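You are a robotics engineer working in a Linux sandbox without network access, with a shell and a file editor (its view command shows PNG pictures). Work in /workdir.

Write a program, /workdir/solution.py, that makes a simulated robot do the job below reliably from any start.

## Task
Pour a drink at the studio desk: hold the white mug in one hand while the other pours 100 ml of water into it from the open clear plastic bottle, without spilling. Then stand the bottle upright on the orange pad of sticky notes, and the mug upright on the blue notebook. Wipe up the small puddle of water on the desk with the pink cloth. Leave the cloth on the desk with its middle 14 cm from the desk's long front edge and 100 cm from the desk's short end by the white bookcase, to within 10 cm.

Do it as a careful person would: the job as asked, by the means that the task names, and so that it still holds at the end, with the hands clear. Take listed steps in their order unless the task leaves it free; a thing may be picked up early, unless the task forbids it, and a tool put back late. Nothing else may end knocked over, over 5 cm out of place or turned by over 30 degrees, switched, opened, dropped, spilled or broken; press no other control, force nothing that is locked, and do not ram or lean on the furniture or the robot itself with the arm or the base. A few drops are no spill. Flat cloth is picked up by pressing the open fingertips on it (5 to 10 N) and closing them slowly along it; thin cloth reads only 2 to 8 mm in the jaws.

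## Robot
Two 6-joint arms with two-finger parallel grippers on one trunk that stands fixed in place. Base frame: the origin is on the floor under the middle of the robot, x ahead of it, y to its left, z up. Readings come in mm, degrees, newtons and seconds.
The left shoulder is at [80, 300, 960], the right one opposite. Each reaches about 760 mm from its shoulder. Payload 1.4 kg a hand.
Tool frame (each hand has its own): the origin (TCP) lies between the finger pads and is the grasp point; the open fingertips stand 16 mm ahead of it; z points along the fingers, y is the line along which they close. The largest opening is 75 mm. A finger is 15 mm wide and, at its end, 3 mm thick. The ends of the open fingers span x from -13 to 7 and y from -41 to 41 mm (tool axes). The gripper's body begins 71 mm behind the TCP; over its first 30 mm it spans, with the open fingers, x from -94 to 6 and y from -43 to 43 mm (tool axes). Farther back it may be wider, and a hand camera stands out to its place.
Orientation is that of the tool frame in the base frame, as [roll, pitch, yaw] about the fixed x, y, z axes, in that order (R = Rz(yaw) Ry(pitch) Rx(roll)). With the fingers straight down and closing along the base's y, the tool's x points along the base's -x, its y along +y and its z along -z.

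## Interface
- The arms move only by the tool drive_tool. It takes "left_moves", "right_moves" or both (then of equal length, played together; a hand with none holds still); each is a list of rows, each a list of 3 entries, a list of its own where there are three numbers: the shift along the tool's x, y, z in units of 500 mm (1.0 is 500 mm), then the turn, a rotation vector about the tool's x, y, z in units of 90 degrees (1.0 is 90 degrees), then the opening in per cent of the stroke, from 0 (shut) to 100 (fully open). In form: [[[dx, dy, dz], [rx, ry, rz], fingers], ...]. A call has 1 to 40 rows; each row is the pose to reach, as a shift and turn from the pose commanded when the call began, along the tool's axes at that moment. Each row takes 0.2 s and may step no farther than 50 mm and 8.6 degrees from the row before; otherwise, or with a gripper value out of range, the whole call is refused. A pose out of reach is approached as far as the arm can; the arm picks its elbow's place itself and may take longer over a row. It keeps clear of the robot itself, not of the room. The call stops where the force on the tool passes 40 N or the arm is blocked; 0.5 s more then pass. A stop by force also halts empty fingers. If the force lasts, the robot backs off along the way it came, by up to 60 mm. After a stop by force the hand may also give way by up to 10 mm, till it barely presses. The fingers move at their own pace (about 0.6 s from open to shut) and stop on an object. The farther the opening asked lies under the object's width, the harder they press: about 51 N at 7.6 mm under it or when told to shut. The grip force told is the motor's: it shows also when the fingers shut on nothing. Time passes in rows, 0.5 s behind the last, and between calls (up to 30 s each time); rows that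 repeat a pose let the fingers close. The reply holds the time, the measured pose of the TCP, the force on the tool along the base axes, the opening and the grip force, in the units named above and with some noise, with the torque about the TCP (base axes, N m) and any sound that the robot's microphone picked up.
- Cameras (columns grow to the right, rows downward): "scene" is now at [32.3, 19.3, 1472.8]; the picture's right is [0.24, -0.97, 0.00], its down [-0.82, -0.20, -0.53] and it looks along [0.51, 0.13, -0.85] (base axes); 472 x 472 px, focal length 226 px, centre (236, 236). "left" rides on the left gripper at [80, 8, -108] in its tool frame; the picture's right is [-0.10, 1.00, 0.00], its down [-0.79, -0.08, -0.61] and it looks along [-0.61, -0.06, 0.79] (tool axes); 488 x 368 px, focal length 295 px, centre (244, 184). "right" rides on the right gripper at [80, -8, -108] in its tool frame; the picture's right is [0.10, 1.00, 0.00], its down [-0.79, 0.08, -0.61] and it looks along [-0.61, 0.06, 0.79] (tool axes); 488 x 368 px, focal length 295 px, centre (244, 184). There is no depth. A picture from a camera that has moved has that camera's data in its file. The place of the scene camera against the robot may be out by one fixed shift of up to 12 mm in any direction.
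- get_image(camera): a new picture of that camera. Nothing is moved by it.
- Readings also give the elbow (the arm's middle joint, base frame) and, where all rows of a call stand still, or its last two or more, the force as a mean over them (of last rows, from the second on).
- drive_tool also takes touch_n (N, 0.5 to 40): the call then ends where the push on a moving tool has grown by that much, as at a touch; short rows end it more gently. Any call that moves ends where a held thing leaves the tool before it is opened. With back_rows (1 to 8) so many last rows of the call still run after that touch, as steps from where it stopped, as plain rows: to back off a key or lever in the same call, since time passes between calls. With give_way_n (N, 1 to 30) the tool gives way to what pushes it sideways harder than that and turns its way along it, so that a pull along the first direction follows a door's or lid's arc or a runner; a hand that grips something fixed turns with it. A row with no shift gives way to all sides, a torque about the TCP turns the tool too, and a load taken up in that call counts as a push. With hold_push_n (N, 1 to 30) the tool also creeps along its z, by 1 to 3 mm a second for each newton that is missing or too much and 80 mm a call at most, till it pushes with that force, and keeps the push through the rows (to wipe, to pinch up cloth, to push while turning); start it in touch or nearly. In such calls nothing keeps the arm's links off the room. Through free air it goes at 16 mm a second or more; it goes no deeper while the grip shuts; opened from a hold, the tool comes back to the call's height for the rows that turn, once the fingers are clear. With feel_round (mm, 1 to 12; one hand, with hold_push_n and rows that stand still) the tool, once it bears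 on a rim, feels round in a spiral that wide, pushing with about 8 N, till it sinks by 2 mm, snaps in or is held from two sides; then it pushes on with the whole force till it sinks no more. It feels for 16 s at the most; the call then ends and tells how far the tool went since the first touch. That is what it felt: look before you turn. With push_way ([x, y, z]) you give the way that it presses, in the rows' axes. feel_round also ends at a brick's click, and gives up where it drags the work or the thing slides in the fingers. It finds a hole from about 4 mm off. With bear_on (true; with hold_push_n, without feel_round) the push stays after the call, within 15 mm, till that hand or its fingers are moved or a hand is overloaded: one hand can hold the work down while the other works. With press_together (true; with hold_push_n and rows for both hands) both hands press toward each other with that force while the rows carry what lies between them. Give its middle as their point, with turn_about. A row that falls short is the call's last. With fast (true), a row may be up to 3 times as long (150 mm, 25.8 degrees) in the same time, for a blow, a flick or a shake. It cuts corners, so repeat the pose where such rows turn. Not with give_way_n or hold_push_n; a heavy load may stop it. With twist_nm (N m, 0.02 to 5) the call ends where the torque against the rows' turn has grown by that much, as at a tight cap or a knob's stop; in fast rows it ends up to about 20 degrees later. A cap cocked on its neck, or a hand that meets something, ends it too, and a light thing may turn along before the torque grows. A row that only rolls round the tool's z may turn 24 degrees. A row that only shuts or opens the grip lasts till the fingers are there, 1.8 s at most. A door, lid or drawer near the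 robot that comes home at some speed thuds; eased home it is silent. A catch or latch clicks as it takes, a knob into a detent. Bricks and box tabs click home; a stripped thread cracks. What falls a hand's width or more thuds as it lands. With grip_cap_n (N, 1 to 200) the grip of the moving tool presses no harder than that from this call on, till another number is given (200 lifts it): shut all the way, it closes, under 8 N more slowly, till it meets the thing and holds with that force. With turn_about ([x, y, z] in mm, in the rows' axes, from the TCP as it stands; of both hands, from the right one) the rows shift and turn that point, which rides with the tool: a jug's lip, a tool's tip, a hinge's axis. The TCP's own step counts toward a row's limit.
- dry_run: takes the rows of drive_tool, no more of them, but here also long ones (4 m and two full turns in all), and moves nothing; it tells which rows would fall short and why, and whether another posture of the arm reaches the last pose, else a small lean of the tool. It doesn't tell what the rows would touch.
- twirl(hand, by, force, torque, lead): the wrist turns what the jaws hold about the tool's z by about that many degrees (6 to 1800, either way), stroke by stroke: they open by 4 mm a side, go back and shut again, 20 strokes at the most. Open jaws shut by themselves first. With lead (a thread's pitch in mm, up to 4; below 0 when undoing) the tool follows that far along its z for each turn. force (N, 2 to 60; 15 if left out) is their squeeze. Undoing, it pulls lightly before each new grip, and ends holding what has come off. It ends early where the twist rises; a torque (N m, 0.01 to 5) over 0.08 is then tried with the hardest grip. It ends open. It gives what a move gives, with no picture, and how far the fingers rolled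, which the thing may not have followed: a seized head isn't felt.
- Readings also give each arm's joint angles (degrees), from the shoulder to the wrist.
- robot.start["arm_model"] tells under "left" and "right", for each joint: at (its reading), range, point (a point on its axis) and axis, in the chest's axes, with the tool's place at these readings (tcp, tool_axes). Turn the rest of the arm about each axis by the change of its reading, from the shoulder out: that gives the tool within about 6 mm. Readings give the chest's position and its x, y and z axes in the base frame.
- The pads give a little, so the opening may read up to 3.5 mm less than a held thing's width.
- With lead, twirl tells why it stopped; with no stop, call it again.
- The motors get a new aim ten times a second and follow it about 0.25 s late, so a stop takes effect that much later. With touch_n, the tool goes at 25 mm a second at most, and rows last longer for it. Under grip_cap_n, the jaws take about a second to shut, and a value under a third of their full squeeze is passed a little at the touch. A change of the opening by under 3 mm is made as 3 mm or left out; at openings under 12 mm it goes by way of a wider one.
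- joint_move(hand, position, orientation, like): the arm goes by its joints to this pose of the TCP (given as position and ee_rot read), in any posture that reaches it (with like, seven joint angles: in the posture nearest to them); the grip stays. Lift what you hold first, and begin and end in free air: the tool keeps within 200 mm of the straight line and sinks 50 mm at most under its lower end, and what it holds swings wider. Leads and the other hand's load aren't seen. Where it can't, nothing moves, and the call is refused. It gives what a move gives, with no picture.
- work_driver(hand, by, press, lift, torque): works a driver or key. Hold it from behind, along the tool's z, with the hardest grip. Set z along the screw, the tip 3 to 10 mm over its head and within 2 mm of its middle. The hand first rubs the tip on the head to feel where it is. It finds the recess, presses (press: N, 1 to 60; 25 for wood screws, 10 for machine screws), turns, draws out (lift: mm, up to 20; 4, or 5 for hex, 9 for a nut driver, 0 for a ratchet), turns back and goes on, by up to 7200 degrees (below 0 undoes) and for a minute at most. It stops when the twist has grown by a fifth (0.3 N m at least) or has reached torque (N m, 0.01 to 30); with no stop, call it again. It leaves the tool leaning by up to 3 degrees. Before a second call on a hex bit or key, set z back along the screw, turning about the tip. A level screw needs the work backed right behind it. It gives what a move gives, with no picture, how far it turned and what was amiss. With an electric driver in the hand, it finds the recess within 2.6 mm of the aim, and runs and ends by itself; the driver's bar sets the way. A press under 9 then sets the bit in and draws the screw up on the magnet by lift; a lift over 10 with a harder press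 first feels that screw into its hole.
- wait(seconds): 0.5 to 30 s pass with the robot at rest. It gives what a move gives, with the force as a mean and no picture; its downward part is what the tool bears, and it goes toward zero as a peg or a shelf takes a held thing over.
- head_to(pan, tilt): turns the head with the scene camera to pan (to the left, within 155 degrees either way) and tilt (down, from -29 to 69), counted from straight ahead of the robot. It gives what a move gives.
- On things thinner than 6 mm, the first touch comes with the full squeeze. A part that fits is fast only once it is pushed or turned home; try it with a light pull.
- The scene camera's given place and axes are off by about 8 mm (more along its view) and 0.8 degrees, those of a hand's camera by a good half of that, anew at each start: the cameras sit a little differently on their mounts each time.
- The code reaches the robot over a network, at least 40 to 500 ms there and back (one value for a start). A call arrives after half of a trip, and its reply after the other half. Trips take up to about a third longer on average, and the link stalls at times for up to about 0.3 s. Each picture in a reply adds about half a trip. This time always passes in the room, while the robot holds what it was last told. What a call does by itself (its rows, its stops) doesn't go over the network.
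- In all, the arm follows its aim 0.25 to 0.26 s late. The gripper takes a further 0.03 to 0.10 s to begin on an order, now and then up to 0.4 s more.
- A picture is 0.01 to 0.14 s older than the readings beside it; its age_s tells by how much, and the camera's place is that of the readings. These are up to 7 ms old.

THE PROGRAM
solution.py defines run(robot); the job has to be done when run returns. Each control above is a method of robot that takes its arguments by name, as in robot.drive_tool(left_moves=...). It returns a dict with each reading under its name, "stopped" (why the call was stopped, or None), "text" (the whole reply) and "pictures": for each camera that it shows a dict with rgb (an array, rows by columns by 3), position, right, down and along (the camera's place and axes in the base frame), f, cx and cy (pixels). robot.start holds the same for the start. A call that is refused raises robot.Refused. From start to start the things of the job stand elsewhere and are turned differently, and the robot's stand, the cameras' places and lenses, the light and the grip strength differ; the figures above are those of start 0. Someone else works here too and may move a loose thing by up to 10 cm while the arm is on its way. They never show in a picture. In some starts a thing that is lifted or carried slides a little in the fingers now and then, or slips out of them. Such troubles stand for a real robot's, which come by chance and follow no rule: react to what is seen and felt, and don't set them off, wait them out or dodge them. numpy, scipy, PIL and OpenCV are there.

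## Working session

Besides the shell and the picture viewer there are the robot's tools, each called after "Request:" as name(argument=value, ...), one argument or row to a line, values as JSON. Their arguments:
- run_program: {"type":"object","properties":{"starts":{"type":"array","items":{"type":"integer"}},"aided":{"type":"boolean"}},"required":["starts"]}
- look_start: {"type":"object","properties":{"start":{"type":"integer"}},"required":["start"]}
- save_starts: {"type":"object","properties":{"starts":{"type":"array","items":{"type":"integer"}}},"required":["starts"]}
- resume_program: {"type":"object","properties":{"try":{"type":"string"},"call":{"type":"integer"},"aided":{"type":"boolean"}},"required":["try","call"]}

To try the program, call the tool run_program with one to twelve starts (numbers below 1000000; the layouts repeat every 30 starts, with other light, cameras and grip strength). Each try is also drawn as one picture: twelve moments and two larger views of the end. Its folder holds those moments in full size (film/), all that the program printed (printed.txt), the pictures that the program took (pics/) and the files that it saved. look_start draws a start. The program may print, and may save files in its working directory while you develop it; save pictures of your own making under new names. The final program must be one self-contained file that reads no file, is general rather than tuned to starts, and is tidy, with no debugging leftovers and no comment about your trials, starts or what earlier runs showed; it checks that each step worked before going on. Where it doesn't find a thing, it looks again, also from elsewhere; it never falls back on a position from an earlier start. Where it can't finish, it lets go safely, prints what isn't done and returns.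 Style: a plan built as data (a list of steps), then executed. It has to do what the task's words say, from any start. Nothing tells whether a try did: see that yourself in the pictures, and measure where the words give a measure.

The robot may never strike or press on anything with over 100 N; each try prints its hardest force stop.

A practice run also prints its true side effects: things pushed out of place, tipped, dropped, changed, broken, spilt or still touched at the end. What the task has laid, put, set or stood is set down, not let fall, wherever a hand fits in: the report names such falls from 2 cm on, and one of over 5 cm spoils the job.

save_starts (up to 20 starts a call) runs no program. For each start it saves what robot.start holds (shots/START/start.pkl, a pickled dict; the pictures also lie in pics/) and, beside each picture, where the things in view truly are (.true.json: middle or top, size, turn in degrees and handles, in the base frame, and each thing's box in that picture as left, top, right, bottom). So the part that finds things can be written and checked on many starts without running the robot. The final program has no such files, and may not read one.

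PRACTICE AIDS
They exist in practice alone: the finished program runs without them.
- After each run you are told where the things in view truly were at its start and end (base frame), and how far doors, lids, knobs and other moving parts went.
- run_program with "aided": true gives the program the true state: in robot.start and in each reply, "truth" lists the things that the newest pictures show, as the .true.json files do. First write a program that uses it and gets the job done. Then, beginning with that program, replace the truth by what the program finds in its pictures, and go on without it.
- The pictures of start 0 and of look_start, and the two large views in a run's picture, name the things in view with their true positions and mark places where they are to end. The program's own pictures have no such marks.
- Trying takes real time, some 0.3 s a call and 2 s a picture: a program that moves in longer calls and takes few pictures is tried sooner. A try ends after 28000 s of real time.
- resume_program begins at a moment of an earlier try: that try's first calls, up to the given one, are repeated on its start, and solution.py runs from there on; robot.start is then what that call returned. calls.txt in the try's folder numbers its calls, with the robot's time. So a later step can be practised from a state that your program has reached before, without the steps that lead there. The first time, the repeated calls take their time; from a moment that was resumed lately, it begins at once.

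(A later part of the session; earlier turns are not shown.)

```bash
cd /workdir && sed -n 1,420p solution.py
```

```text
"""Pour a drink at the studio desk, put bottle and mug in their places, and wipe up the puddle.

Lengths are in mm and angles in degrees; a pose is a 4 x 4 matrix in the robot's base frame.
The left hand holds the mug by its rim, so that its camera sees the water rise; the right hand pours.
"""
import copy
from collections import namedtuple
from contextlib import suppress
from itertools import cycle

import cv2
import numpy as np
from scipy.spatial.transform import Rotation as Rot

DESK_Z = 750.0
MUG_R, MUG_INNER, MUG_H, MUG_FLOOR = 39.0, 35.0, 95.0, 6.0
BOTTLE_R, BOTTLE_H = 32.0, 213.0
LABEL = (65.2, 114.5)
RING_R, RING_INNER, RING = 14.7, 13.4, (198.8, 201.7)
PAD = (76.0, 76.0, 10.0)
NOTEBOOK = (148.0, 210.0, 17.0)
STROKE = 75.0
WORK_AREA = np.array([560.0, 0.0, 0.0])
UP = np.array([0.0, 0.0, 1.0])


class Trouble(Exception):
    """A step did not work."""


# ---------------------------------------------------------------- geometry

def normed(v):
    return v / np.maximum(np.linalg.norm(v, axis=-1, keepdims=True), 1e-9)


def length(v):
    return float(np.linalg.norm(v))


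def at(point, z):
    return np.array([point[0], point[1], z], float)


def toward(angle):
    return np.array([np.cos(np.radians(angle)), np.sin(np.radians(angle)), 0.0])


def bearing(v):
    return float(np.degrees(np.arctan2(v[1], v[0])))


def wrapped(angle):
    return (angle + 180) % 360 - 180


def lean_of(axis):
    return float(np.degrees(np.arccos(np.clip(axis[2], -1, 1))))


def turn(vector):
    return cv2.Rodrigues(np.radians(np.asarray(vector, float)))[0]


def turn_of(R):
    return Rot.from_matrix(R).as_rotvec(degrees=True)


def upright(axis):
    """The least turn that sets an axis upright."""
    return turn(normed(np.cross(axis, UP)) * lean_of(axis))


def pose(R, p):
    T = np.eye(4)
    T[:3, :3], T[:3, 3] = R, p
    return T


def placed(T, points):
    return np.asarray(points, float) @ T[:3, :3].T + T[:3, 3]


def shifted(T, shift):
    return pose(T[:3, :3], T[:3, 3] + shift)


def backed(T, distance):
    return shifted(T, -distance * T[:3, 2])


def between(A, B, share):
    R = turn(share * turn_of(B[:3, :3] @ A[:3, :3].T)) @ A[:3, :3]
    return pose(R, A[:3, 3] + share * (B[:3, 3] - A[:3, 3]))


def apart(A, B):
    """The shift and the turn between two poses."""
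    return length(B[:3, 3] - A[:3, 3]), length(turn_of(B[:3, :3] @ A[:3, :3].T))


def pointing(heading, pitch=90.0):
    """Tool axes with the fingers along a heading, pitched below the horizon, and the camera behind or under them."""
    return turn(heading * UP) @ turn([0, pitch - 90, 0]) @ np.diag([-1.0, 1.0, -1.0])


# ---------------------------------------------------------------- arms and their errors

class Arm:
    """One arm's chain of joints. Its error is an offset of each joint and a shift of the whole."""

    TURNING = [0, 1, 3, 4, 5, 6]
    STRETCHED_ELBOW = 19.0

    def __init__(self, start, hand):
        model, chest = start["arm_model"][hand], np.array(start["chest position"])
        self.home = np.array(model["at"])[self.TURNING]
        self.range = np.array(model["range"])[self.TURNING]
        self.points = np.array(model["point"])[self.TURNING] + chest
        self.axes = normed(np.array(model["axis"])[self.TURNING])
        self.home_tool = pose(Rot.from_matrix(np.array(model["tool_axes"]).T).as_matrix(), model["tcp"] + chest)
        self.foot = at(self.points[0], 0)
        self.error = np.zeros(9)
        home_miss = np.column_stack([np.radians(np.cross(self.axes, self.home_tool[:3, 3] - self.points)).T, np.eye(3)])
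        self.prior = np.vstack([np.diag(1 / np.array([1.2, 1.6, 1.0, 4.0, 2.2, 2.8, 15, 15, 15])), home_miss / 4.5])

    def chain(self, joints, error):
        """The tool's pose, and a point on and the direction of each joint's axis."""
        R, p, points, axes = np.eye(3), error[6:], [], []
        for point, axis, angle in zip(self.points, self.axes, joints + error[:6] - self.home):
            points.append(R @ point + p)
            axes.append(R @ axis)
            R = R @ turn(axis * angle)
            p = points[-1] - R @ point
        return pose(R, p) @ self.home_tool, np.array(points), np.array(axes)

    def tool(self, joints):
        return self.chain(joints, self.error)[0]

    def as_read(self, joints):
        return self.chain(joints, np.zeros(9))[0]

    def reach(self, goal, near=None, margin=0.5, error=None):
        """The joint readings that bring the tool nearest to a pose, and by how much it misses."""
        joints = np.array(self.home if near is None else near, float)
        low, high = self.range[:, 0] + margin, self.range[:, 1] - margin
        low[2] = self.STRETCHED_ELBOW + margin
        for _ in range(40):
            T, points, axes = self.chain(joints, self.error if error is None else error)
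            miss = np.r_[goal[:3, 3] - T[:3, 3], 100 * cv2.Rodrigues(goal[:3, :3] @ T[:3, :3].T)[0].ravel()]
            J = np.vstack([np.cross(axes, T[:3, 3] - points).T, 100 * axes.T])
            step = J.T @ miss
            for _ in range(2):
                J = J * ~(((joints <= low) & (step < 0)) | ((joints >= high) & (step > 0)))
                step = np.degrees(np.linalg.solve(J.T @ J + 30 * np.eye(6), J.T @ miss))
            last, joints = joints, np.clip(joints + step * min(1, 20 / max(np.abs(step).max(), 1e-9)), low, high)
            if np.abs(joints - last).max() < 0.005:
                break
        return joints, length(miss)

    def can_reach(self, goal, margin=2.0):
        return self.reach(goal, margin=margin)[1] < 0.5


class Head:
    """The scene camera. Its error is a turn on its mount and a shift."""

    def __init__(self):
        self.error = np.zeros(6)
        self.prior = np.diag(1 / np.array([0.6, 0.6, 0.6, 9, 9, 9]))

    def view_of(self, picture):
        given = camera_pose(picture)
        return View(picture, self.chain(given, self.error)[0], "scene", given)

    def chain(self, given, error):
        T = pose(given[:3, :3] @ turn(error[:3]), given[:3, 3] + error[3:])
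        return T, np.tile(T[:3, 3], (3, 1)), T[:3, :3].T


Sighting = namedtuple("Sighting", "camera reading centre axis weights lean spot level")


class Survey:
    """Fits the errors of the arms and the scene camera to all sightings of things that stand upright on the desk."""

    def __init__(self, carriers):
        self.carriers = carriers
        self.sightings = []
        self.spots = []
        self.spot_of = {}
        self.expected = {}

    def expect(self, name, place):
        """A thing has been moved; it should now stand about here."""
        self.spot_of.pop(name, None)
        self.expected[name] = place

    def place(self, name):
        return np.array(self.spots[self.spot_of[name]] if name in self.spot_of else self.expected.get(name, WORK_AREA))

    def add(self, name, view, centre, axis, level, lean):
        """Take in a sighting; a thing that is not where it was counts as moved."""
        T = self.carriers[view.camera].chain(view.reading, self.carriers[view.camera].error)[0]
        sight, distance = normed(centre - view.p), length(centre - view.p)
        along_sight = np.outer(sight, sight)
        weights = ((np.eye(3) - along_sight) / (1.2 + 0.5 * distance / view.f)
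                   + along_sight / (1.2 + (distance / 180) ** 3))
        new = Sighting(view.camera, view.reading, placed(np.linalg.inv(T), centre), axis @ T[:3, :3], weights, lean,
                       len(self.spots), level)
        choices = [(new, self.spots + [at(centre, level)], 14.0)]
        if name in self.spot_of:
            choices.append((new._replace(spot=self.spot_of[name]), self.spots, 0.0))
        fits = [(*self.fit(self.sightings + [sighting], spots), sighting, price) for sighting, spots, price in choices]
        _, errors, self.spots, sighting, _ = min(fits, key=lambda fit: fit[0] + fit[4])
        for camera, error in errors.items():
            self.carriers[camera].error = error
        self.sightings.append(sighting)
        self.spot_of[name] = sighting.spot

    def fit(self, sightings, spots):
        sizes = np.cumsum([0] + [len(carrier.error) for carrier in self.carriers.values()])
        part = {camera: slice(*sizes[i:i + 2]) for i, camera in enumerate(self.carriers)}
        x = np.concatenate([carrier.error for carrier in self.carriers.values()] + [spot[:2] for spot in spots])
        for _ in range(4):
            rows, misses = [], []
            for camera, carrier in self.carriers.items():
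                rows.append(np.zeros((len(carrier.prior), len(x))))
                rows[-1][:, part[camera]] = carrier.prior
                misses.append(carrier.prior @ x[part[camera]])
            for seen in sightings:
                T, points, axes = self.carriers[seen.camera].chain(seen.reading, x[part[seen.camera]])
                centre, axis = placed(T, seen.centre), T[:3, :3] @ seen.axis
                spot = slice(sizes[-1] + 2 * seen.spot, sizes[-1] + 2 * seen.spot + 2)
                lean_miss = np.degrees(axis[:2]) / seen.lean
                trust = (1 + lean_miss @ lean_miss / 4) ** -0.5
                J = np.zeros((5, len(x)))
                moves = np.column_stack([np.radians(np.cross(axes, centre - points)).T, np.eye(3)])
                J[:3, part[seen.camera]] = seen.weights @ moves
                J[3:, part[seen.camera]] = np.pad(np.cross(axes, axis).T[:2], ((0, 0), (0, 3))) * trust / seen.lean
                J[:3, spot] = -seen.weights[:, :2]
                rows.append(J)
                misses.append(np.r_[seen.weights @ (centre - at(x[spot], seen.level)), trust * lean_miss])
            J, miss = np.vstack(rows), np.concatenate(misses)
            step = np.linalg.solve(J.T @ J, -J.T @ miss)
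            x = x + step
        spots = [at(xy, spot[2]) for xy, spot in zip(x[sizes[-1]:].reshape(-1, 2), spots)]
        return length(miss + J @ step) ** 2, {camera: x[part[camera]] for camera in part}, spots


# ---------------------------------------------------------------- pictures

def paint(red_green, green_blue, spread):
    """A feature that is the brightness where the colour is the given one."""
    def feature(r, g, b):
        off = (r - g - red_green) ** 2 + (g - b - green_blue) ** 2
        return np.exp(np.maximum(r, b) - 0.5 * (off / spread ** 2) ** 2) / 140
    return feature


FEATURES = {
    "light": lambda r, g, b: 0.6 * r + 0.4 * g,
    "orange": lambda r, g, b: np.minimum(r - b, 4 * (r - g) + 0.15),
    "green": lambda r, g, b: g - 0.5 * np.maximum(r, b) - 0.5 * r,
    "warm": lambda r, g, b: r - b,
    "water": lambda r, g, b: b - 0.6 * r,
    "pad": paint(0.25, 0.33, 0.17),
    "notebook": paint(-0.54, -0.55, 0.24),
    "cloth": paint(0.22, -0.15, 0.15),
}


def camera_pose(picture):
    axes = np.array([picture["right"], picture["down"], picture["along"]], float).T
    return pose(Rot.from_matrix(axes).as_matrix(), picture["position"])


class View:
    """One picture, the pose of its camera, and which of its pixels the hand leaves open."""

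    def __init__(self, picture, T, camera, reading):
        self.rgb = np.asarray(picture["rgb"])
        self.R, self.p = T[:3, :3], T[:3, 3]
        self.camera, self.reading = camera, reading
        self.f = float(picture["f"])
        self.c = np.array([picture["cx"], picture["cy"]], float) - 0.5
        self.open = np.ones(self.rgb.shape[:2], np.float32)
        self.cache = {}

    def feature(self, name, blur):
        if blur not in self.cache:
            smooth = cv2.GaussianBlur(self.rgb.astype(np.float32), (0, 0), blur)
            self.cache[blur] = np.log(smooth + 12).transpose(2, 0, 1)
        if (name, blur) not in self.cache:
            self.cache[name, blur] = FEATURES[name](*self.cache[blur]).astype(np.float32)
        return self.cache[name, blur]

    def project(self, points):
        local = (points - self.p) @ self.R
        return self.c + self.f * local[..., :2] / np.maximum(local[..., 2:], 5.0)

    def on_level(self, uv, z):
        uv = (np.asarray(uv, float) - self.c) / self.f
        ray = np.concatenate([uv, np.ones_like(uv[..., :1])], -1) @ self.R.T
        return self.p + ray * (z - self.p[2]) / np.minimum(ray[..., 2:], -1e-3)

    def hull(self, points):
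        mask = np.zeros_like(self.open)
        pixels = np.round(np.clip(self.project(points), -3000, 3000)).astype(np.int32)
        cv2.fillConvexPoly(mask, cv2.convexHull(pixels), 1.0)
        return mask

    def without(self, bodies):
        """The same view with the pixels closed that these sets of points cover."""
        view = copy.copy(self)
        for points in bodies:
            view.open = view.open * (1 - self.hull(points))
        return view

    def hide_hand(self, tool, width):
        finger = np.array([(6, -1, 18), (-9, -1, 18), (6, 5, 18), (8, 8, -15), (8, 19, -55), (8, -1, -55),
                           (-61, -1, -47)]) + (0, width / 2, 0)
        body = [(x, side * (width / 2 + 19), z)
                for x, z in ((6, -56), (6, -90), (-60, -47), (-94, -71)) for side in (-1, 1)]
        for part in (body, finger, finger * (1, -1, 1)):
            self.open *= 1 - self.hull(placed(tool, part))

    def pixel_at(self, point):
        return length(point - self.p) / self.f


def sample(image, uv, outside=cv2.BORDER_REPLICATE):
    flat = np.ascontiguousarray(uv.reshape(-1, uv.shape[-2], 2), np.float32)
    values = cv2.remap(image, flat, None, cv2.INTER_LINEAR, borderMode=outside)
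    return values.reshape(uv.shape[:-1] + image.shape[2:])


class Outline:
    """Edge points of a model; across each, one feature rises (with a contrast below 0: rises or falls)."""

    def __init__(self):
        self.parts = []

    def add(self, points, way, feature, contrast, weight=1.0):
        self.parts.append((points, normed(np.broadcast_to(way, points.shape)), feature, contrast, weight))
        return self

    def score(self, view, R, p, blur):
        """For each of many poses: how well the points that are in view lie on their edges."""
        total = in_view = 0
        for points, way, feature, contrast, weight in self.parts:
            world = points @ R.transpose(0, 2, 1) + p[:, None]
            uv = view.project(world)
            step = normed(view.project(world + way @ R.transpose(0, 2, 1)) - uv) * (0.4 + blur)
            image = view.feature(feature, blur)
            rise = (sample(image, uv + step) - sample(image, uv - step)) / abs(contrast)
            rise = rise if contrast > 0 else np.abs(rise)
            seen = weight * sample(view.open, uv, cv2.BORDER_CONSTANT)
            total = total + (seen * rise / np.sqrt(1 + np.abs(rise) ** 1.5)).sum(1)
            in_view = in_view + seen.sum(1)
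        count = sum(len(part[0]) * part[4] for part in self.parts)
        return total / (0.4 * count + 0.6 * in_view)


def climb(score, start, spread, blurs, prior=None, rounds=7, count=240):
    """Cross-entropy search for the best parameters, from coarse to fine."""
    rng = np.random.default_rng(0)
    best = np.array(start, float)
    cov = np.diag(np.square(spread))
    for blur in blurs:
        for _ in range(rounds):
            root = np.linalg.cholesky(cov + 1e-8 * np.eye(len(best)))
            tries = best + rng.standard_normal((count, len(best))) @ root.T
            values = score(tries, blur)
            if prior is not None:
                values = values - 0.004 * (((tries - start) / prior) ** 2).sum(1)
            elite = tries[np.argsort(-values)[:count // 8]]
            cov = 0.25 * cov + 0.75 * (elite - best).T @ (elite - best) / len(elite)
            best = elite.mean(0)
        cov = 2 * cov + np.diag(np.square(spread)) * 0.01
    return best, float(score(best[None], blurs[-1])[0])


def grid(centre, reach, step, levels=(0.0,)):
    ticks = np.arange(-(reach // step), reach // step + 1) * step
    offsets = np.stack(np.meshgrid(ticks, ticks, levels), -1).reshape(-1, 3)
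    return centre + offsets[np.linalg.norm(offsets[:, :2], axis=1) <= reach]


def peaks(places, values, gap, count):
    found, values = [], values.copy()
    for _ in range(count):
        found.append(places[np.argmax(values)])
        values[np.linalg.norm(places - found[-1], axis=1) < gap] = -np.inf
    return found


def around(radius, z, first=-180, last=180, count=24):
    angle = np.radians(first + (last - first) * (np.arange(count) + 0.5) / count)
    out = np.stack([np.cos(angle), np.sin(angle), 0 * angle], 1)
    return out * radius + [0, 0, z], out


def flanks(radius, low, high, distance, count):
    angle = np.arccos(min(radius / distance, 0.9))
    out = np.repeat([[np.cos(angle), np.sin(angle), 0], [np.cos(angle), -np.sin(angle), 0]], count, 0)
    return out * radius + np.outer(np.tile(np.linspace(low, high, count), 2), UP), out


def facing(centres, axes, eye):
    """Frames of round things: z along the axis, x toward the eye."""
    z = normed(np.broadcast_to(axes, np.shape(centres)))
    y = normed(np.cross(z, eye - centres))
    return np.stack([np.cross(y, z), y, z], -1)


def seen_from(view, centre, axis):
    offset = view.p - centre
    return length(np.cross(offset, axis)), offset @ axis
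```

```bash
cd /workdir && sed -n 420,900p solution.py
```

```text
def mug_outline(eye):
    """The mug about the middle of its rim, as seen from eye = (distance from the axis, height)."""
    shape = Outline()
    points, out = flanks(MUG_R, -86, -8, eye[0], 12)
    shape.add(points, -out, "light", 0.35)
    points, out = around(MUG_R - 1.0, 1.5 - MUG_H, -70, 70, 14)
    shape.add(points, 0.6 * UP - out, "light", 0.35)
    points, out = around(MUG_R - 0.3, -1.0, 80, 280, 22)
    shape.add(points, -out, "light", 0.35)
    points, out = around(MUG_R - 0.5, -1.0, -80, 80, 16)
    shape.add(points, -out, "light", 0.12, 0.5)
    points, out = around(MUG_INNER + 0.5, -0.7, -110, 110, 22)
    return shape.add(points, out, "light", 0.2)


def bottle_outline(eye):
    """The bottle about the middle of its foot: from near by its label and neck ring, from afar its water too."""
    shape = Outline()
    points, out = flanks(BOTTLE_R, LABEL[0] + 2, LABEL[1] - 2, eye[0], 12)
    label_top = around(BOTTLE_R, LABEL[1] - 1.5, -72, 72, 16)[0]
    label_foot = around(BOTTLE_R, LABEL[0], -72, 72, 16)[0]
    if np.hypot(*eye) > 650:
        shape.add(points, -out, "light", 0.4)
        shape.add(label_top, -UP, "light", 0.25, 0.7).add(label_foot, UP, "green", 0.1, 0.5)
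        points, out = flanks(BOTTLE_R, 12, LABEL[0] - 5, eye[0], 8)
        shape.add(points, -out, "light", 0.25, 0.6)
        points, out = around(BOTTLE_R - 2, 3, -70, 70, 12)
        shape.add(points, UP - out, "light", 0.25, 0.6)
        points, out = around(BOTTLE_R, LABEL[1], 110, 250, 12)
        shape.add(points, -out, "light", 0.25, 0.6)
        points, out = around(RING_R + 1.5, np.mean(RING), count=16)
        return shape.add(points, -out, "orange", 0.25, 1.6)
    shape.add(points, -out, "light", -0.25, 0.6).add(points, -out, "orange", -0.12, 0.4)
    shape.add(label_top, -UP, "light", 0.3).add(label_top, UP, "green", 0.1, 0.4)
    shape.add(label_top + 1.5 * UP, -UP, "green", 0.1, 0.4).add(label_foot, UP, "green", 0.15, 1.3)
    shape.add(around(RING_R, RING[0], -65, 65, 8)[0], UP, "orange", 0.2, 1.5)
    shape.add(around(RING_R, RING[1], -65, 65, 8)[0], -UP, "orange", 0.2, 1.5)
    points, out = flanks(RING_R, RING[0] + 1.5, RING[1] - 1.5, eye[0], 2)
    return shape.add(points, -out, "orange", 0.2, 1.5)


def finger_outline():
    """The edges of the open fingers, in tool axes."""
    shape = Outline()
    for side in (np.array([1, 1, 1]), np.array([1, -1, 1])):
        back = np.vstack([np.linspace((2.6, 40.2, 13), (5.4, 42.9, -14), 10),
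                          np.linspace((5.5, 43.6, -18), (6, 53.5, -52), 10)])
        shape.add(back * side, side * (0.3, 1, 0), "light", 0.25)
        shape.add(np.linspace((-9, 37.5, 14), (-45, 37.5, -32), 12) * side, side * (0, -1, 0), "light", -0.25, 0.7)
        shape.add(np.linspace((2, 38.5, 16), (3, 39, 16), 3) * side, (0, 0, 1), "light", -0.25)
    return shape


def fit_fingers(views, mount):
    """How far the open fingers truly stand from where a camera on this mount expects them, in tool axes."""
    shape = finger_outline()
    tools = [pose(view.R, view.p) @ np.linalg.inv(mount) for view in views]

    def score(x, blur):
        return sum(shape.score(view, np.broadcast_to(T[:3, :3], (len(x), 3, 3)), placed(T, x), blur)
                   for view, T in zip(views, tools)) / len(views)

    places = grid(np.zeros(3), 15, 2.5, np.arange(-15, 15.1, 2.5))
    starts = peaks(places, score(places, 2.0), 7, 3)
    return max((climb(score, start, [2, 1.5, 2], (1.5, 0.7)) for start in starts), key=lambda fit: fit[1])


Fit = namedtuple("Fit", "centre axes score")
Doubt = namedtuple("Doubt", "height lean")


def best_of(fits):
    return max(fits, key=lambda fit: fit.score)


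def blurs_for(view, point):
    return (2.0, 1.2, 0.7) if view.pixel_at(point) < 2.2 else (1.0, 0.6)


class Round:
    """A round thing: its outline, the height of its origin over its foot, and that of its middle over the origin."""

    def __init__(self, outline, origin, middle, least, lean):
        self.outline, self.origin, self.middle, self.least, self.lean = outline, origin, middle, least, lean

    def score(self, view, centre, axis):
        shape, blur = self.outline(seen_from(view, centre, axis)), blurs_for(view, centre)[-1]
        return float(shape.score(view, facing(centre[None], axis, view.p), centre[None], blur)[0])

    def refine(self, view, centre, axis, shift, lean):
        """Refine place and axis; shift and lean tell how unsure they are (toward the eye, across, along the axis)."""
        shape = self.outline(seen_from(view, centre, axis))
        frame = facing(centre, axis, view.p)

        def poses(x):
            axes = normed(axis + np.radians(x[:, 3:]) @ frame[:, :2].T)
            centres = centre + self.middle * (axis - axes) + x[:, :3] @ frame.T
            return facing(centres, axes, view.p), centres

        spread = np.r_[np.broadcast_to(shift, 3), np.broadcast_to(lean, 2)]
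        best, score = climb(lambda x, blur: shape.score(view, *poses(x), blur), np.zeros(5), 0.4 * spread,
                            blurs_for(view, centre)[-2:], spread)
        R, p = poses(best[None])
        return Fit(p[0], R[0], score)

    def search(self, view, places, axis, blur, lean, count):
        shape = self.outline(seen_from(view, places.mean(0), axis))
        values = np.concatenate([shape.score(view, facing(some, axis, view.p), some, blur)
                                 for some in np.array_split(places, 1 + len(places) // 8000)])
        shift = (5, 5, 2 if view.camera == "scene" else 5)
        return best_of([self.refine(view, place, axis, shift, lean) for place in peaks(places, values, 8, count)])

    def close_by(self, view, near, axis, lean, reach=14):
        """Search finely all round a place."""
        step = max(2.0, 1.5 * view.pixel_at(near))
        levels = np.arange(-reach, reach + 0.1, step) if view.camera != "scene" else (0.0,)
        return self.search(view, grid(near, reach, step, levels), axis, 1.2, lean, 3)

    def in_jaws(self, view, centre, axis):
        """Search between the fingers, where the thing may have slid down or deeper, and swung about its middle."""
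        slides, depths, swings = np.arange(-22, 7, 1.5), np.arange(-4, 13, 2.0), np.arange(-15, 16, 2.5)
        shifts = np.stack(np.meshgrid(slides, depths, swings), -1).reshape(-1, 3)
        inward = facing(centre, axis, view.p)[:, 0]
        axes = normed(axis + np.radians(shifts[:, 2:]) * inward)
        centres = centre + self.middle * (axis - axes) + shifts[:, :1] * axes + shifts[:, 1:2] * inward
        values = self.outline(seen_from(view, centre, axis)).score(view, facing(centres, axes, view.p), centres, 2.0)
        starts = [np.r_[centre, axis]] + peaks(np.hstack([centres, axes]), values, 8, 3)
        return best_of([self.refine(view, start[:3], start[3:], (2.5, 1.5, 3), (2, 1.5)) for start in starts])

    def find(self, view, near, reach, doubt):
        """Search round a place for the thing standing upright."""
        fit = self.close_by(view, near, UP, doubt.lean)
        if fit.score < self.least + 0.2:
            blur = blurs_for(view, near)[0]
            step = max(view.pixel_at(near) * blur, reach / 85)
            levels = np.arange(-2 * doubt.height, 2 * doubt.height + 0.1, 4) if view.camera != "scene" else (0.0,)
            places = grid(near, reach, step * (1.5 if len(levels) > 5 else 1), levels)
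            fit = best_of([fit, self.search(view, places, UP, blur, doubt.lean, 5)])
        if view.camera == "scene":
            return fit
        axes = [normed(UP + np.radians(doubt.lean) * toward(way)) for way in range(0, 360, 90)]
        middle = fit.centre + self.middle * fit.axes[:, 2]
        return best_of([fit] + [self.refine(view, middle - self.middle * axis, axis, 5, doubt.lean) for axis in axes])


class Slab:
    """A flat box of one colour; its origin is the middle of its top."""

    def __init__(self, size, colour, contrast, least):
        self.size, self.colour, self.origin, self.least, self.lean = size, colour, size[2], least, 30.0
        self.shape = Outline()
        half = np.array([size[0], size[1], 0]) / 2
        for out, side in (((1, 0, 0), (0, 1, 0)), ((0, 1, 0), (1, 0, 0))):
            for sign in (1, -1):
                middle, run = sign * half * out, 0.88 * half * side
                self.shape.add(np.linspace(middle - run, middle + run, 12), -sign * np.array(out), colour, contrast)

    def find(self, view, near, reach, doubt):
        blurs = blurs_for(view, near)
        places = grid(near, reach, max(1.5 * view.pixel_at(near) * blurs[0], reach / 70))
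        colour = sample(view.feature(self.colour, blurs[0]), view.project(places[None]), cv2.BORDER_CONSTANT)[0]
        places = places[np.argsort(-colour)[:700]]
        yaws = np.arange(0, 90 if self.size[0] == self.size[1] else 180, 7.5)
        tries = np.column_stack([np.repeat(places, len(yaws), 0), np.tile(yaws, len(places))])
        spread = np.array([5, 5, doubt.height, 4])

        def score(x, blur):
            return self.shape.score(view, Rot.from_euler("z", x[:, 3:], degrees=True).as_matrix(), x[:, :3], blur)

        stayed = np.column_stack([np.tile(near, (len(yaws), 1)), yaws])
        starts = peaks(tries, score(tries, blurs[0]), 25, 3) + peaks(stayed, score(stayed, blurs[0]), 25, 1)
        fits = [climb(score, start, 0.6 * spread, blurs, spread) for start in starts]
        best, value = max(fits, key=lambda fit: fit[1] - min(0.1, length(fit[0][:3] - near) / 300))
        return Fit(best[:3], turn(best[3] * UP), value)


THINGS = {
    "mug": Round(mug_outline, MUG_H, -MUG_H / 2, 0.5, 0.9),
    "bottle": Round(bottle_outline, 0.0, 100.0, 0.38, 1.5),
    "pad": Slab(PAD, "pad", 0.6, 0.35),
    "notebook": Slab(NOTEBOOK, "notebook", 0.4, 0.35),
}
BODIES = {
    "mug": np.vstack([around(MUG_R + 3, z)[0] for z in (0, -MUG_H)]),
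    "bottle": np.vstack([around(r + 4, z)[0] for r, z in ((BOTTLE_R, 0), (BOTTLE_R, 155), (RING_R, BOTTLE_H))]),
}
HANDLE_WAYS = np.arange(0, 360, 5)


def handle_evidence(view, rim):
    """For each bearing: how much a light handle shows there beside the mug's body."""
    free = view.without([rim + BODIES["mug"]]).open
    light = view.feature("light", 1.0)
    bow = np.radians(np.linspace(-60, 75, 16))
    evidence = []
    for way in HANDLE_WAYS:
        line = rim + np.outer(MUG_R + 33 * np.cos(bow), toward(way)) + np.outer(29 * np.sin(bow) - 45, UP)
        uv = view.project(line)
        across = normed(np.gradient(uv, axis=0))[:, ::-1] * (1, -1) * 11 / view.pixel_at(rim)
        lines = np.stack([uv, uv + across, uv - across])
        values, seen = sample(light, lines), sample(free, lines, cv2.BORDER_CONSTANT)
        beside = (values[1:] * seen[1:]).sum(0) / np.maximum(seen[1:].sum(0), 1e-6)
        seen = seen[0] * (seen[1:].sum(0) > 0.5)
        evidence.append((np.clip(values[0] - beside, -0.6, 0.6) * seen).sum() / (4 + seen.sum()))
    return np.array(evidence)


def neck_outline(eye):
    """The orange ring of the bottle's neck about its middle, seen from the mouth; its far half shows through."""
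    shape = Outline()
    for first, side, weight in ((-90, 1, 1.0), (90, -1, 0.6)):
        for radius, sign in ((RING_R, -1), (RING_INNER, 1)):
            points, out = around(radius, sign * side * np.ptp(RING) / 2, first, first + 180, 18)
            across = out - np.outer(out[:, 0] * eye[0] / max(eye[1], 0.2 * eye[0]), UP)
            shape.add(points, sign * across, "orange", 0.3, weight)
    return shape


NECK = Round(neck_outline, 0.0, 0.0, 0.45, None)


def water_level(view, mug):
    """The height of the water over the foot of a mug with this pose, and how clearly its edge shows."""
    rim, axis = mug[:3, 3], mug[:3, 2]
    axes = facing(rim, axis, view.p)
    heights = np.arange(MUG_FLOOR + 3, 70, 0.25)
    ring = around(MUG_INNER, 0, 100, 260, 60)[0] @ axes.T
    edges = rim + (heights[:, None, None] - MUG_H - ring[:, 2:] / axis[2]) * axis + ring
    uv = view.project(edges)
    across = normed(np.gradient(uv, axis=1))[..., ::-1] * (1, -1)
    across *= 1.2 * np.sign((across * (view.project(edges - axis) - uv)).sum(-1, keepdims=True))
    image = view.feature("water", 0.8)
    seen = sample(view.open * view.hull(around(MUG_INNER - 1.5, 0, count=48)[0] @ axes.T + rim), uv)
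    rise = np.clip(sample(image, uv + across) - sample(image, uv - across), -0.08, 0.08) / 0.08
    clearness = np.convolve((rise * seen).sum(1) / (8 + seen.sum(1)), np.hanning(9) / 4, "same")
    return heights[np.argmax(clearness)], clearness.max()


def find_desk(view):
    """The desk's pose: at its front right corner, x along the front edge to that corner, y to the back."""
    warm, light = view.feature("warm", 1.0), view.feature("light", 1.0)

    def step(image, points, out):
        outside, inside = (sample(image, view.project(points + way * out), cv2.BORDER_REFLECT) for way in (12, -12))
        return np.tanh((outside - inside) / 0.3).mean(-1)

    def crest(places, values):
        near = np.linalg.norm(places - places[np.argmax(values)], axis=1) < 40
        return places[near & (values >= values.max() - 0.2)].mean(0)

    def front(yaw):
        starts = at(WORK_AREA, DESK_Z) - np.arange(-100, 500, 4.0)[:, None] * toward(yaw + 90)
        values = step(warm, starts[:, None] + np.linspace(-350, 550, 60)[:, None] * toward(yaw), -toward(yaw + 90))
        return values.max(), yaw, crest(starts, values)

    front_score, yaw, start = max((front(yaw) for yaw in np.arange(-100, 0, 0.5)), key=lambda line: line[0])
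    corners = start + np.arange(300, 1300, 4.0)[:, None] * toward(yaw)
    ends = corners[:, None] + np.linspace(20, 650, 60)[:, None] * toward(yaw + 90)
    values = (step(warm, ends, toward(yaw)) + step(light, ends, toward(yaw))) / 2
    return pose(turn(yaw * UP), crest(corners, values)), min(front_score, values.max())


def cloth_patch(view):
    """The points of the largest pink patch, taken to lie on the desk."""
    pink = (view.feature("cloth", 1.0) * view.open > 0.22).astype(np.uint8)
    _, labels, stats, _ = cv2.connectedComponentsWithStats(cv2.morphologyEx(pink, cv2.MORPH_CLOSE, np.ones((3, 3))))
    best = np.zeros((0, 3))
    for label in 1 + np.argsort(-stats[1:, cv2.CC_STAT_AREA])[:4]:
        rough = view.on_level(np.argwhere(labels == label)[:, ::-1].mean(0), DESK_Z + 10)
        places = grid(rough, 260, 4.0)
        inside = sample((labels == label).astype(np.float32), view.project(places[None]), cv2.BORDER_CONSTANT)[0] > 0.5
        if inside.sum() > len(best) and length(rough[:2]) < 1100:
            best = places[inside]
    return best


def puddle_evidence(view, centres):
    """For each place on the desk: how well a smooth patch with a sharp, closed edge shows round it."""
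    radii, ways, contrast = np.arange(9, 56, 1.5), around(1, 0, count=36)[1], 0.08
    uv = view.project(centres[:, None, None] + ways[:, None] * radii[:, None]).reshape(len(centres), -1, 2)
    light = sample(view.feature("light", 0.7), uv).reshape(-1, len(ways), len(radii))
    seen = sample(view.open, uv, cv2.BORDER_CONSTANT).reshape(light.shape)
    drop = light[..., :-2] - light[..., 2:]
    edge = drop[..., 3:-3] - np.maximum(0, (drop[..., :-6] + drop[..., 6:]) / 2)
    rough = np.cumsum(np.minimum(np.abs(drop[..., :-6]), 0.15), -1) / np.arange(1, edge.shape[-1] + 1)
    gain = ((np.clip(edge / contrast, -1, 1) - rough / contrast) * seen[..., 4:-4])[..., 4:]
    best = gain[:, 0]
    for way in range(1, len(ways)):
        padded = np.pad(best, ((0, 0), (3, 3)), constant_values=-99)
        best = gain[:, way] + np.max([padded[:, k:k + best.shape[1]] - 0.1 * (k - 3) ** 2 for k in range(7)], 0)
    return best.max(1) / len(ways)


# ---------------------------------------------------------------- the robot

FRICTION = np.array([0.2, 0.55, 0.4, 0.36, 0.32, 0.34])
COMPLIANCE = np.array([0.72, 0.72, 0.72, 2.9, 5.7, 5.7])
ROW_TIME, ROW_LIMIT, CALL_ROWS = 0.2, (48.0, 8.2), 40
TIPS = np.array([0.0, 0.0, 16.0])
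HAND_BODY = np.array([(x, y, z) for x in (-98, 10) for y in (-54, 54) for z in (-110, -47)], float)
HAND_HULL = np.array([(x, y * side, z) for side in (-1, 0, 1) for x, y, z in (
    (0, 41, 16), (-30, 47, -15), (-60, 54, -47), (-94, 54, -71),
    (-45, 54, -71), (6, 54, -56), (55, 25, -90), (100, 25, -95))])


class Link:
    """The robot and its latest readings."""

    def __init__(self, robot):
        self.robot, self.reply = robot, robot.start

    def call(self, name, **arguments):
        try:
            reply = getattr(self.robot, name)(**arguments)
        except self.robot.Refused as refusal:
            raise Trouble(f"{name} was refused: {refusal}") from refusal
        if "left_joint angles" in reply:
            self.reply = reply
        return reply

    def picture(self, camera):
        return self.call("get_image", camera=camera)["pictures"][camera]


class Hand:
    """Moves and pictures in true poses. The motors' aim leads the soft joints by their friction and their sag."""

    def __init__(self, link, name):
        self.link, self.name = link, name
        self.arm = Arm(link.reply, name)
        self.aim = self.joints
        self.opening = 100.0
        self.way_out = []
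        self.bear(0.0)
        R = Rot.from_euler("xyz", link.reply[name + "_ee_rot"], degrees=True).as_matrix()
        tool = pose(R, link.reply[name + "_position"])
        self.mount = self.given_mount = np.linalg.inv(tool) @ camera_pose(link.reply["pictures"][name])

    @property
    def joints(self):
        return np.array(self.link.reply[self.name + "_joint angles"])[Arm.TURNING]

    @property
    def tool(self):
        return self.arm.tool(self.joints)

    @property
    def width(self):
        return self.link.reply[self.name + "_width"]

    def view_of(self, picture):
        joints = self.arm.reach(camera_pose(picture) @ np.linalg.inv(self.given_mount), self.joints, -5, np.zeros(9))[0]
        view = View(picture, self.arm.tool(joints) @ self.mount, self.name, joints)
        view.hide_hand(self.arm.tool(joints), self.width)
        return view

    def look(self):
        return self.view_of(self.link.picture(self.name))

    def bodies(self):
        """Sets of points that enclose the hand and the links of its arm."""
        T, points, _ = self.arm.chain(self.joints, self.arm.error)
        ball = 55 * np.vstack([np.eye(3), -np.eye(3)])
        ends = [*points[1:5], placed(T, (0, 0, -110))]
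        return [placed(T, HAND_HULL)] + [np.vstack([a + ball, b + ball]) for a, b in zip(ends, ends[1:])]

    def downward(self, tips, heading, spare=15.0):
        """The steepest pose with the fingertips at a place, that leaves some reach to spare outward and upward."""
        way = bearing(tips - self.arm.foot)
        for lean in range(0, 60, 5):
            R = turn(lean * toward(way - 90)) @ pointing(heading)
            T = pose(R, tips - R @ TIPS)
            if all(self.arm.can_reach(shifted(T, spare * toward(way) + up * UP)) for up in (0, 40)):
                break
        return T

    def bear(self, weight, point=(0.0, 0.0, 0.0)):
        """From the next move on, hold up a weight (N) at a point of the tool; below 0, press down with it."""
        self.weight, self.weight_point, self.trim = weight, point, np.zeros(6)

    def relax(self):
        """Aim at where the arm is, so that it stays there when the fingers open."""
        self.bear(0.0)
        self.drive(np.linspace(self.aim, self.joints, 3)[1:])

    def sag(self, joints):
        T, points, axes = self.arm.chain(joints, self.arm.error)
        torques = (axes * np.cross(placed(T, self.weight_point) - points, self.weight * UP)).sum(1) / 1000
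        return COMPLIANCE * torques + self.trim

    def paced(self, path, speed):
        """Joint readings along a path, one for each row, gently started and ended."""
        poses = [self.arm.as_read(joints) for joints in path]
        way = np.cumsum([0] + [max(*np.multiply(apart(A, B), (1, 5.8)), 1e-6) for A, B in zip(poses, poses[1:])])
        count = int(np.ceil(way[-1] * np.pi / 2 / (ROW_TIME * speed)))
        marks = way[-1] * (1 - np.cos(np.pi * np.arange(1, count + 1) / count)) / 2
        return np.column_stack([np.interp(marks, way, column) for column in np.transpose(path)])

    def follow(self, path, speed=180.0, touching=False):
        """Drive through a list of joint readings, after taking up any change of the load."""
        start = last = self.joints
        slack = self.aim - start - self.sag(start)
        lead = np.clip(slack, -FRICTION, FRICTION)
        ramp = int(np.abs(slack - lead).max() / 0.35)
        aims = list(np.linspace(self.aim, self.aim - slack + lead, ramp + 1)[1:])
        for joints in self.paced([start, *path, *[start] * (len(path) == 0)], speed):
            lead = np.clip(lead + 8 * (joints - last), -FRICTION, FRICTION)
            aims.append(joints + lead + self.sag(joints))
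            last = joints
        self.drive(np.clip(aims, self.arm.range[:, 0] + 0.1, self.arm.range[:, 1] - 0.1))
        if touching:
            return
        slack = self.aim - self.joints - self.sag(self.joints)
        miss = slack - np.where(np.abs(last - start) > 0.3, lead, np.clip(slack, -FRICTION, FRICTION))
        if self.weight:
            self.trim = np.clip(self.trim + 0.7 * miss, -3, 3)
        else:
            self.aim = self.aim - np.sign(miss) * np.maximum(np.abs(miss) - 0.25, 0.3 * np.abs(miss))

    def drive(self, aims):
        poses = [self.arm.as_read(self.aim)]
        for goal in map(self.arm.as_read, aims):
            last, count = poses[-1], int(1 + max(np.divide(apart(poses[-1], goal), ROW_LIMIT)))
            poses += [between(last, goal, (k + 1) / count) for k in range(count)]
        self.aim = aims[-1]
        for first in range(0, len(poses) - 1, CALL_ROWS):
            steps = np.linalg.inv(poses[first]) @ poses[first + 1:first + 1 + CALL_ROWS]
            rows = [[(T[:3, 3] / 500).tolist(), (turn_of(T[:3, :3]) / 90).tolist(), self.opening] for T in steps]
            stopped = self.link.call("drive_tool", **{self.name + "_moves": rows})["stopped"]
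            if stopped:
                if "left the tool" in stopped:
                    self.bear(0.0)
                self.aim = self.joints + self.sag(self.joints)
                raise Trouble(f"the {self.name} arm stopped: {stopped}")

    def move(self, *poses, **options):
        """Drive the tool on straight lines through poses."""
        path, last = [self.joints], self.tool
        for goal in poses:
            count = int(1 + max(np.divide(apart(last, goal), (25, 5))))
            for k in range(count):
                path.append(self.arm.reach(between(last, goal, (k + 1) / count), path[-1])[0])
            if np.greater(apart(self.arm.tool(path[-1]), goal), (8, 12)).any():
                raise Trouble(f"a pose is out of the {self.name} arm's reach")
            last = goal
        self.follow(path[1:], **options)

    def settle(self, *poses, within=2.0, **options):
        """Move, and make up for what the soft joints leave undone."""
        self.move(*poses, **options)
        for _ in range(2):
            if max(np.multiply(apart(self.tool, poses[-1]), (1, 2))) > within:
                self.move(poses[-1], speed=60)

    def swing(self, goal, **options):
        """Go to a pose by turning all joints evenly."""
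        self.follow(np.linspace(self.joints, self.arm.reach(goal, self.joints)[0], 13)[1:], **options)

    def back_out(self):
        """Leave by the poses that were noted on the way in."""
        poses, self.way_out = self.way_out, []
        if poses:
            self.move(poses[0], speed=70, touching=True)
            self.move(*poses[1:])

    def fingers(self, *widths, **options):
        """Open or close the fingers through widths, one a row."""
        rows = [[[0, 0, 0], [0, 0, 0], float(np.clip(100 * width / STROKE, 0, 100))] for width in widths]
        self.opening = rows[-1][2]
        if self.link.call("drive_tool", **{self.name + "_moves": rows}, **options)["stopped"]:
            self.aim = self.joints
            self.link.call("drive_tool", **{self.name + "_moves": rows[-1:] * 4})


# ---------------------------------------------------------------- the job

DRINK_ML = 100.0
CLOTH_GOAL = (-1000.0, 140.0, 0.0)
ML_PER_MM = np.pi * MUG_INNER ** 2 / 1000
```

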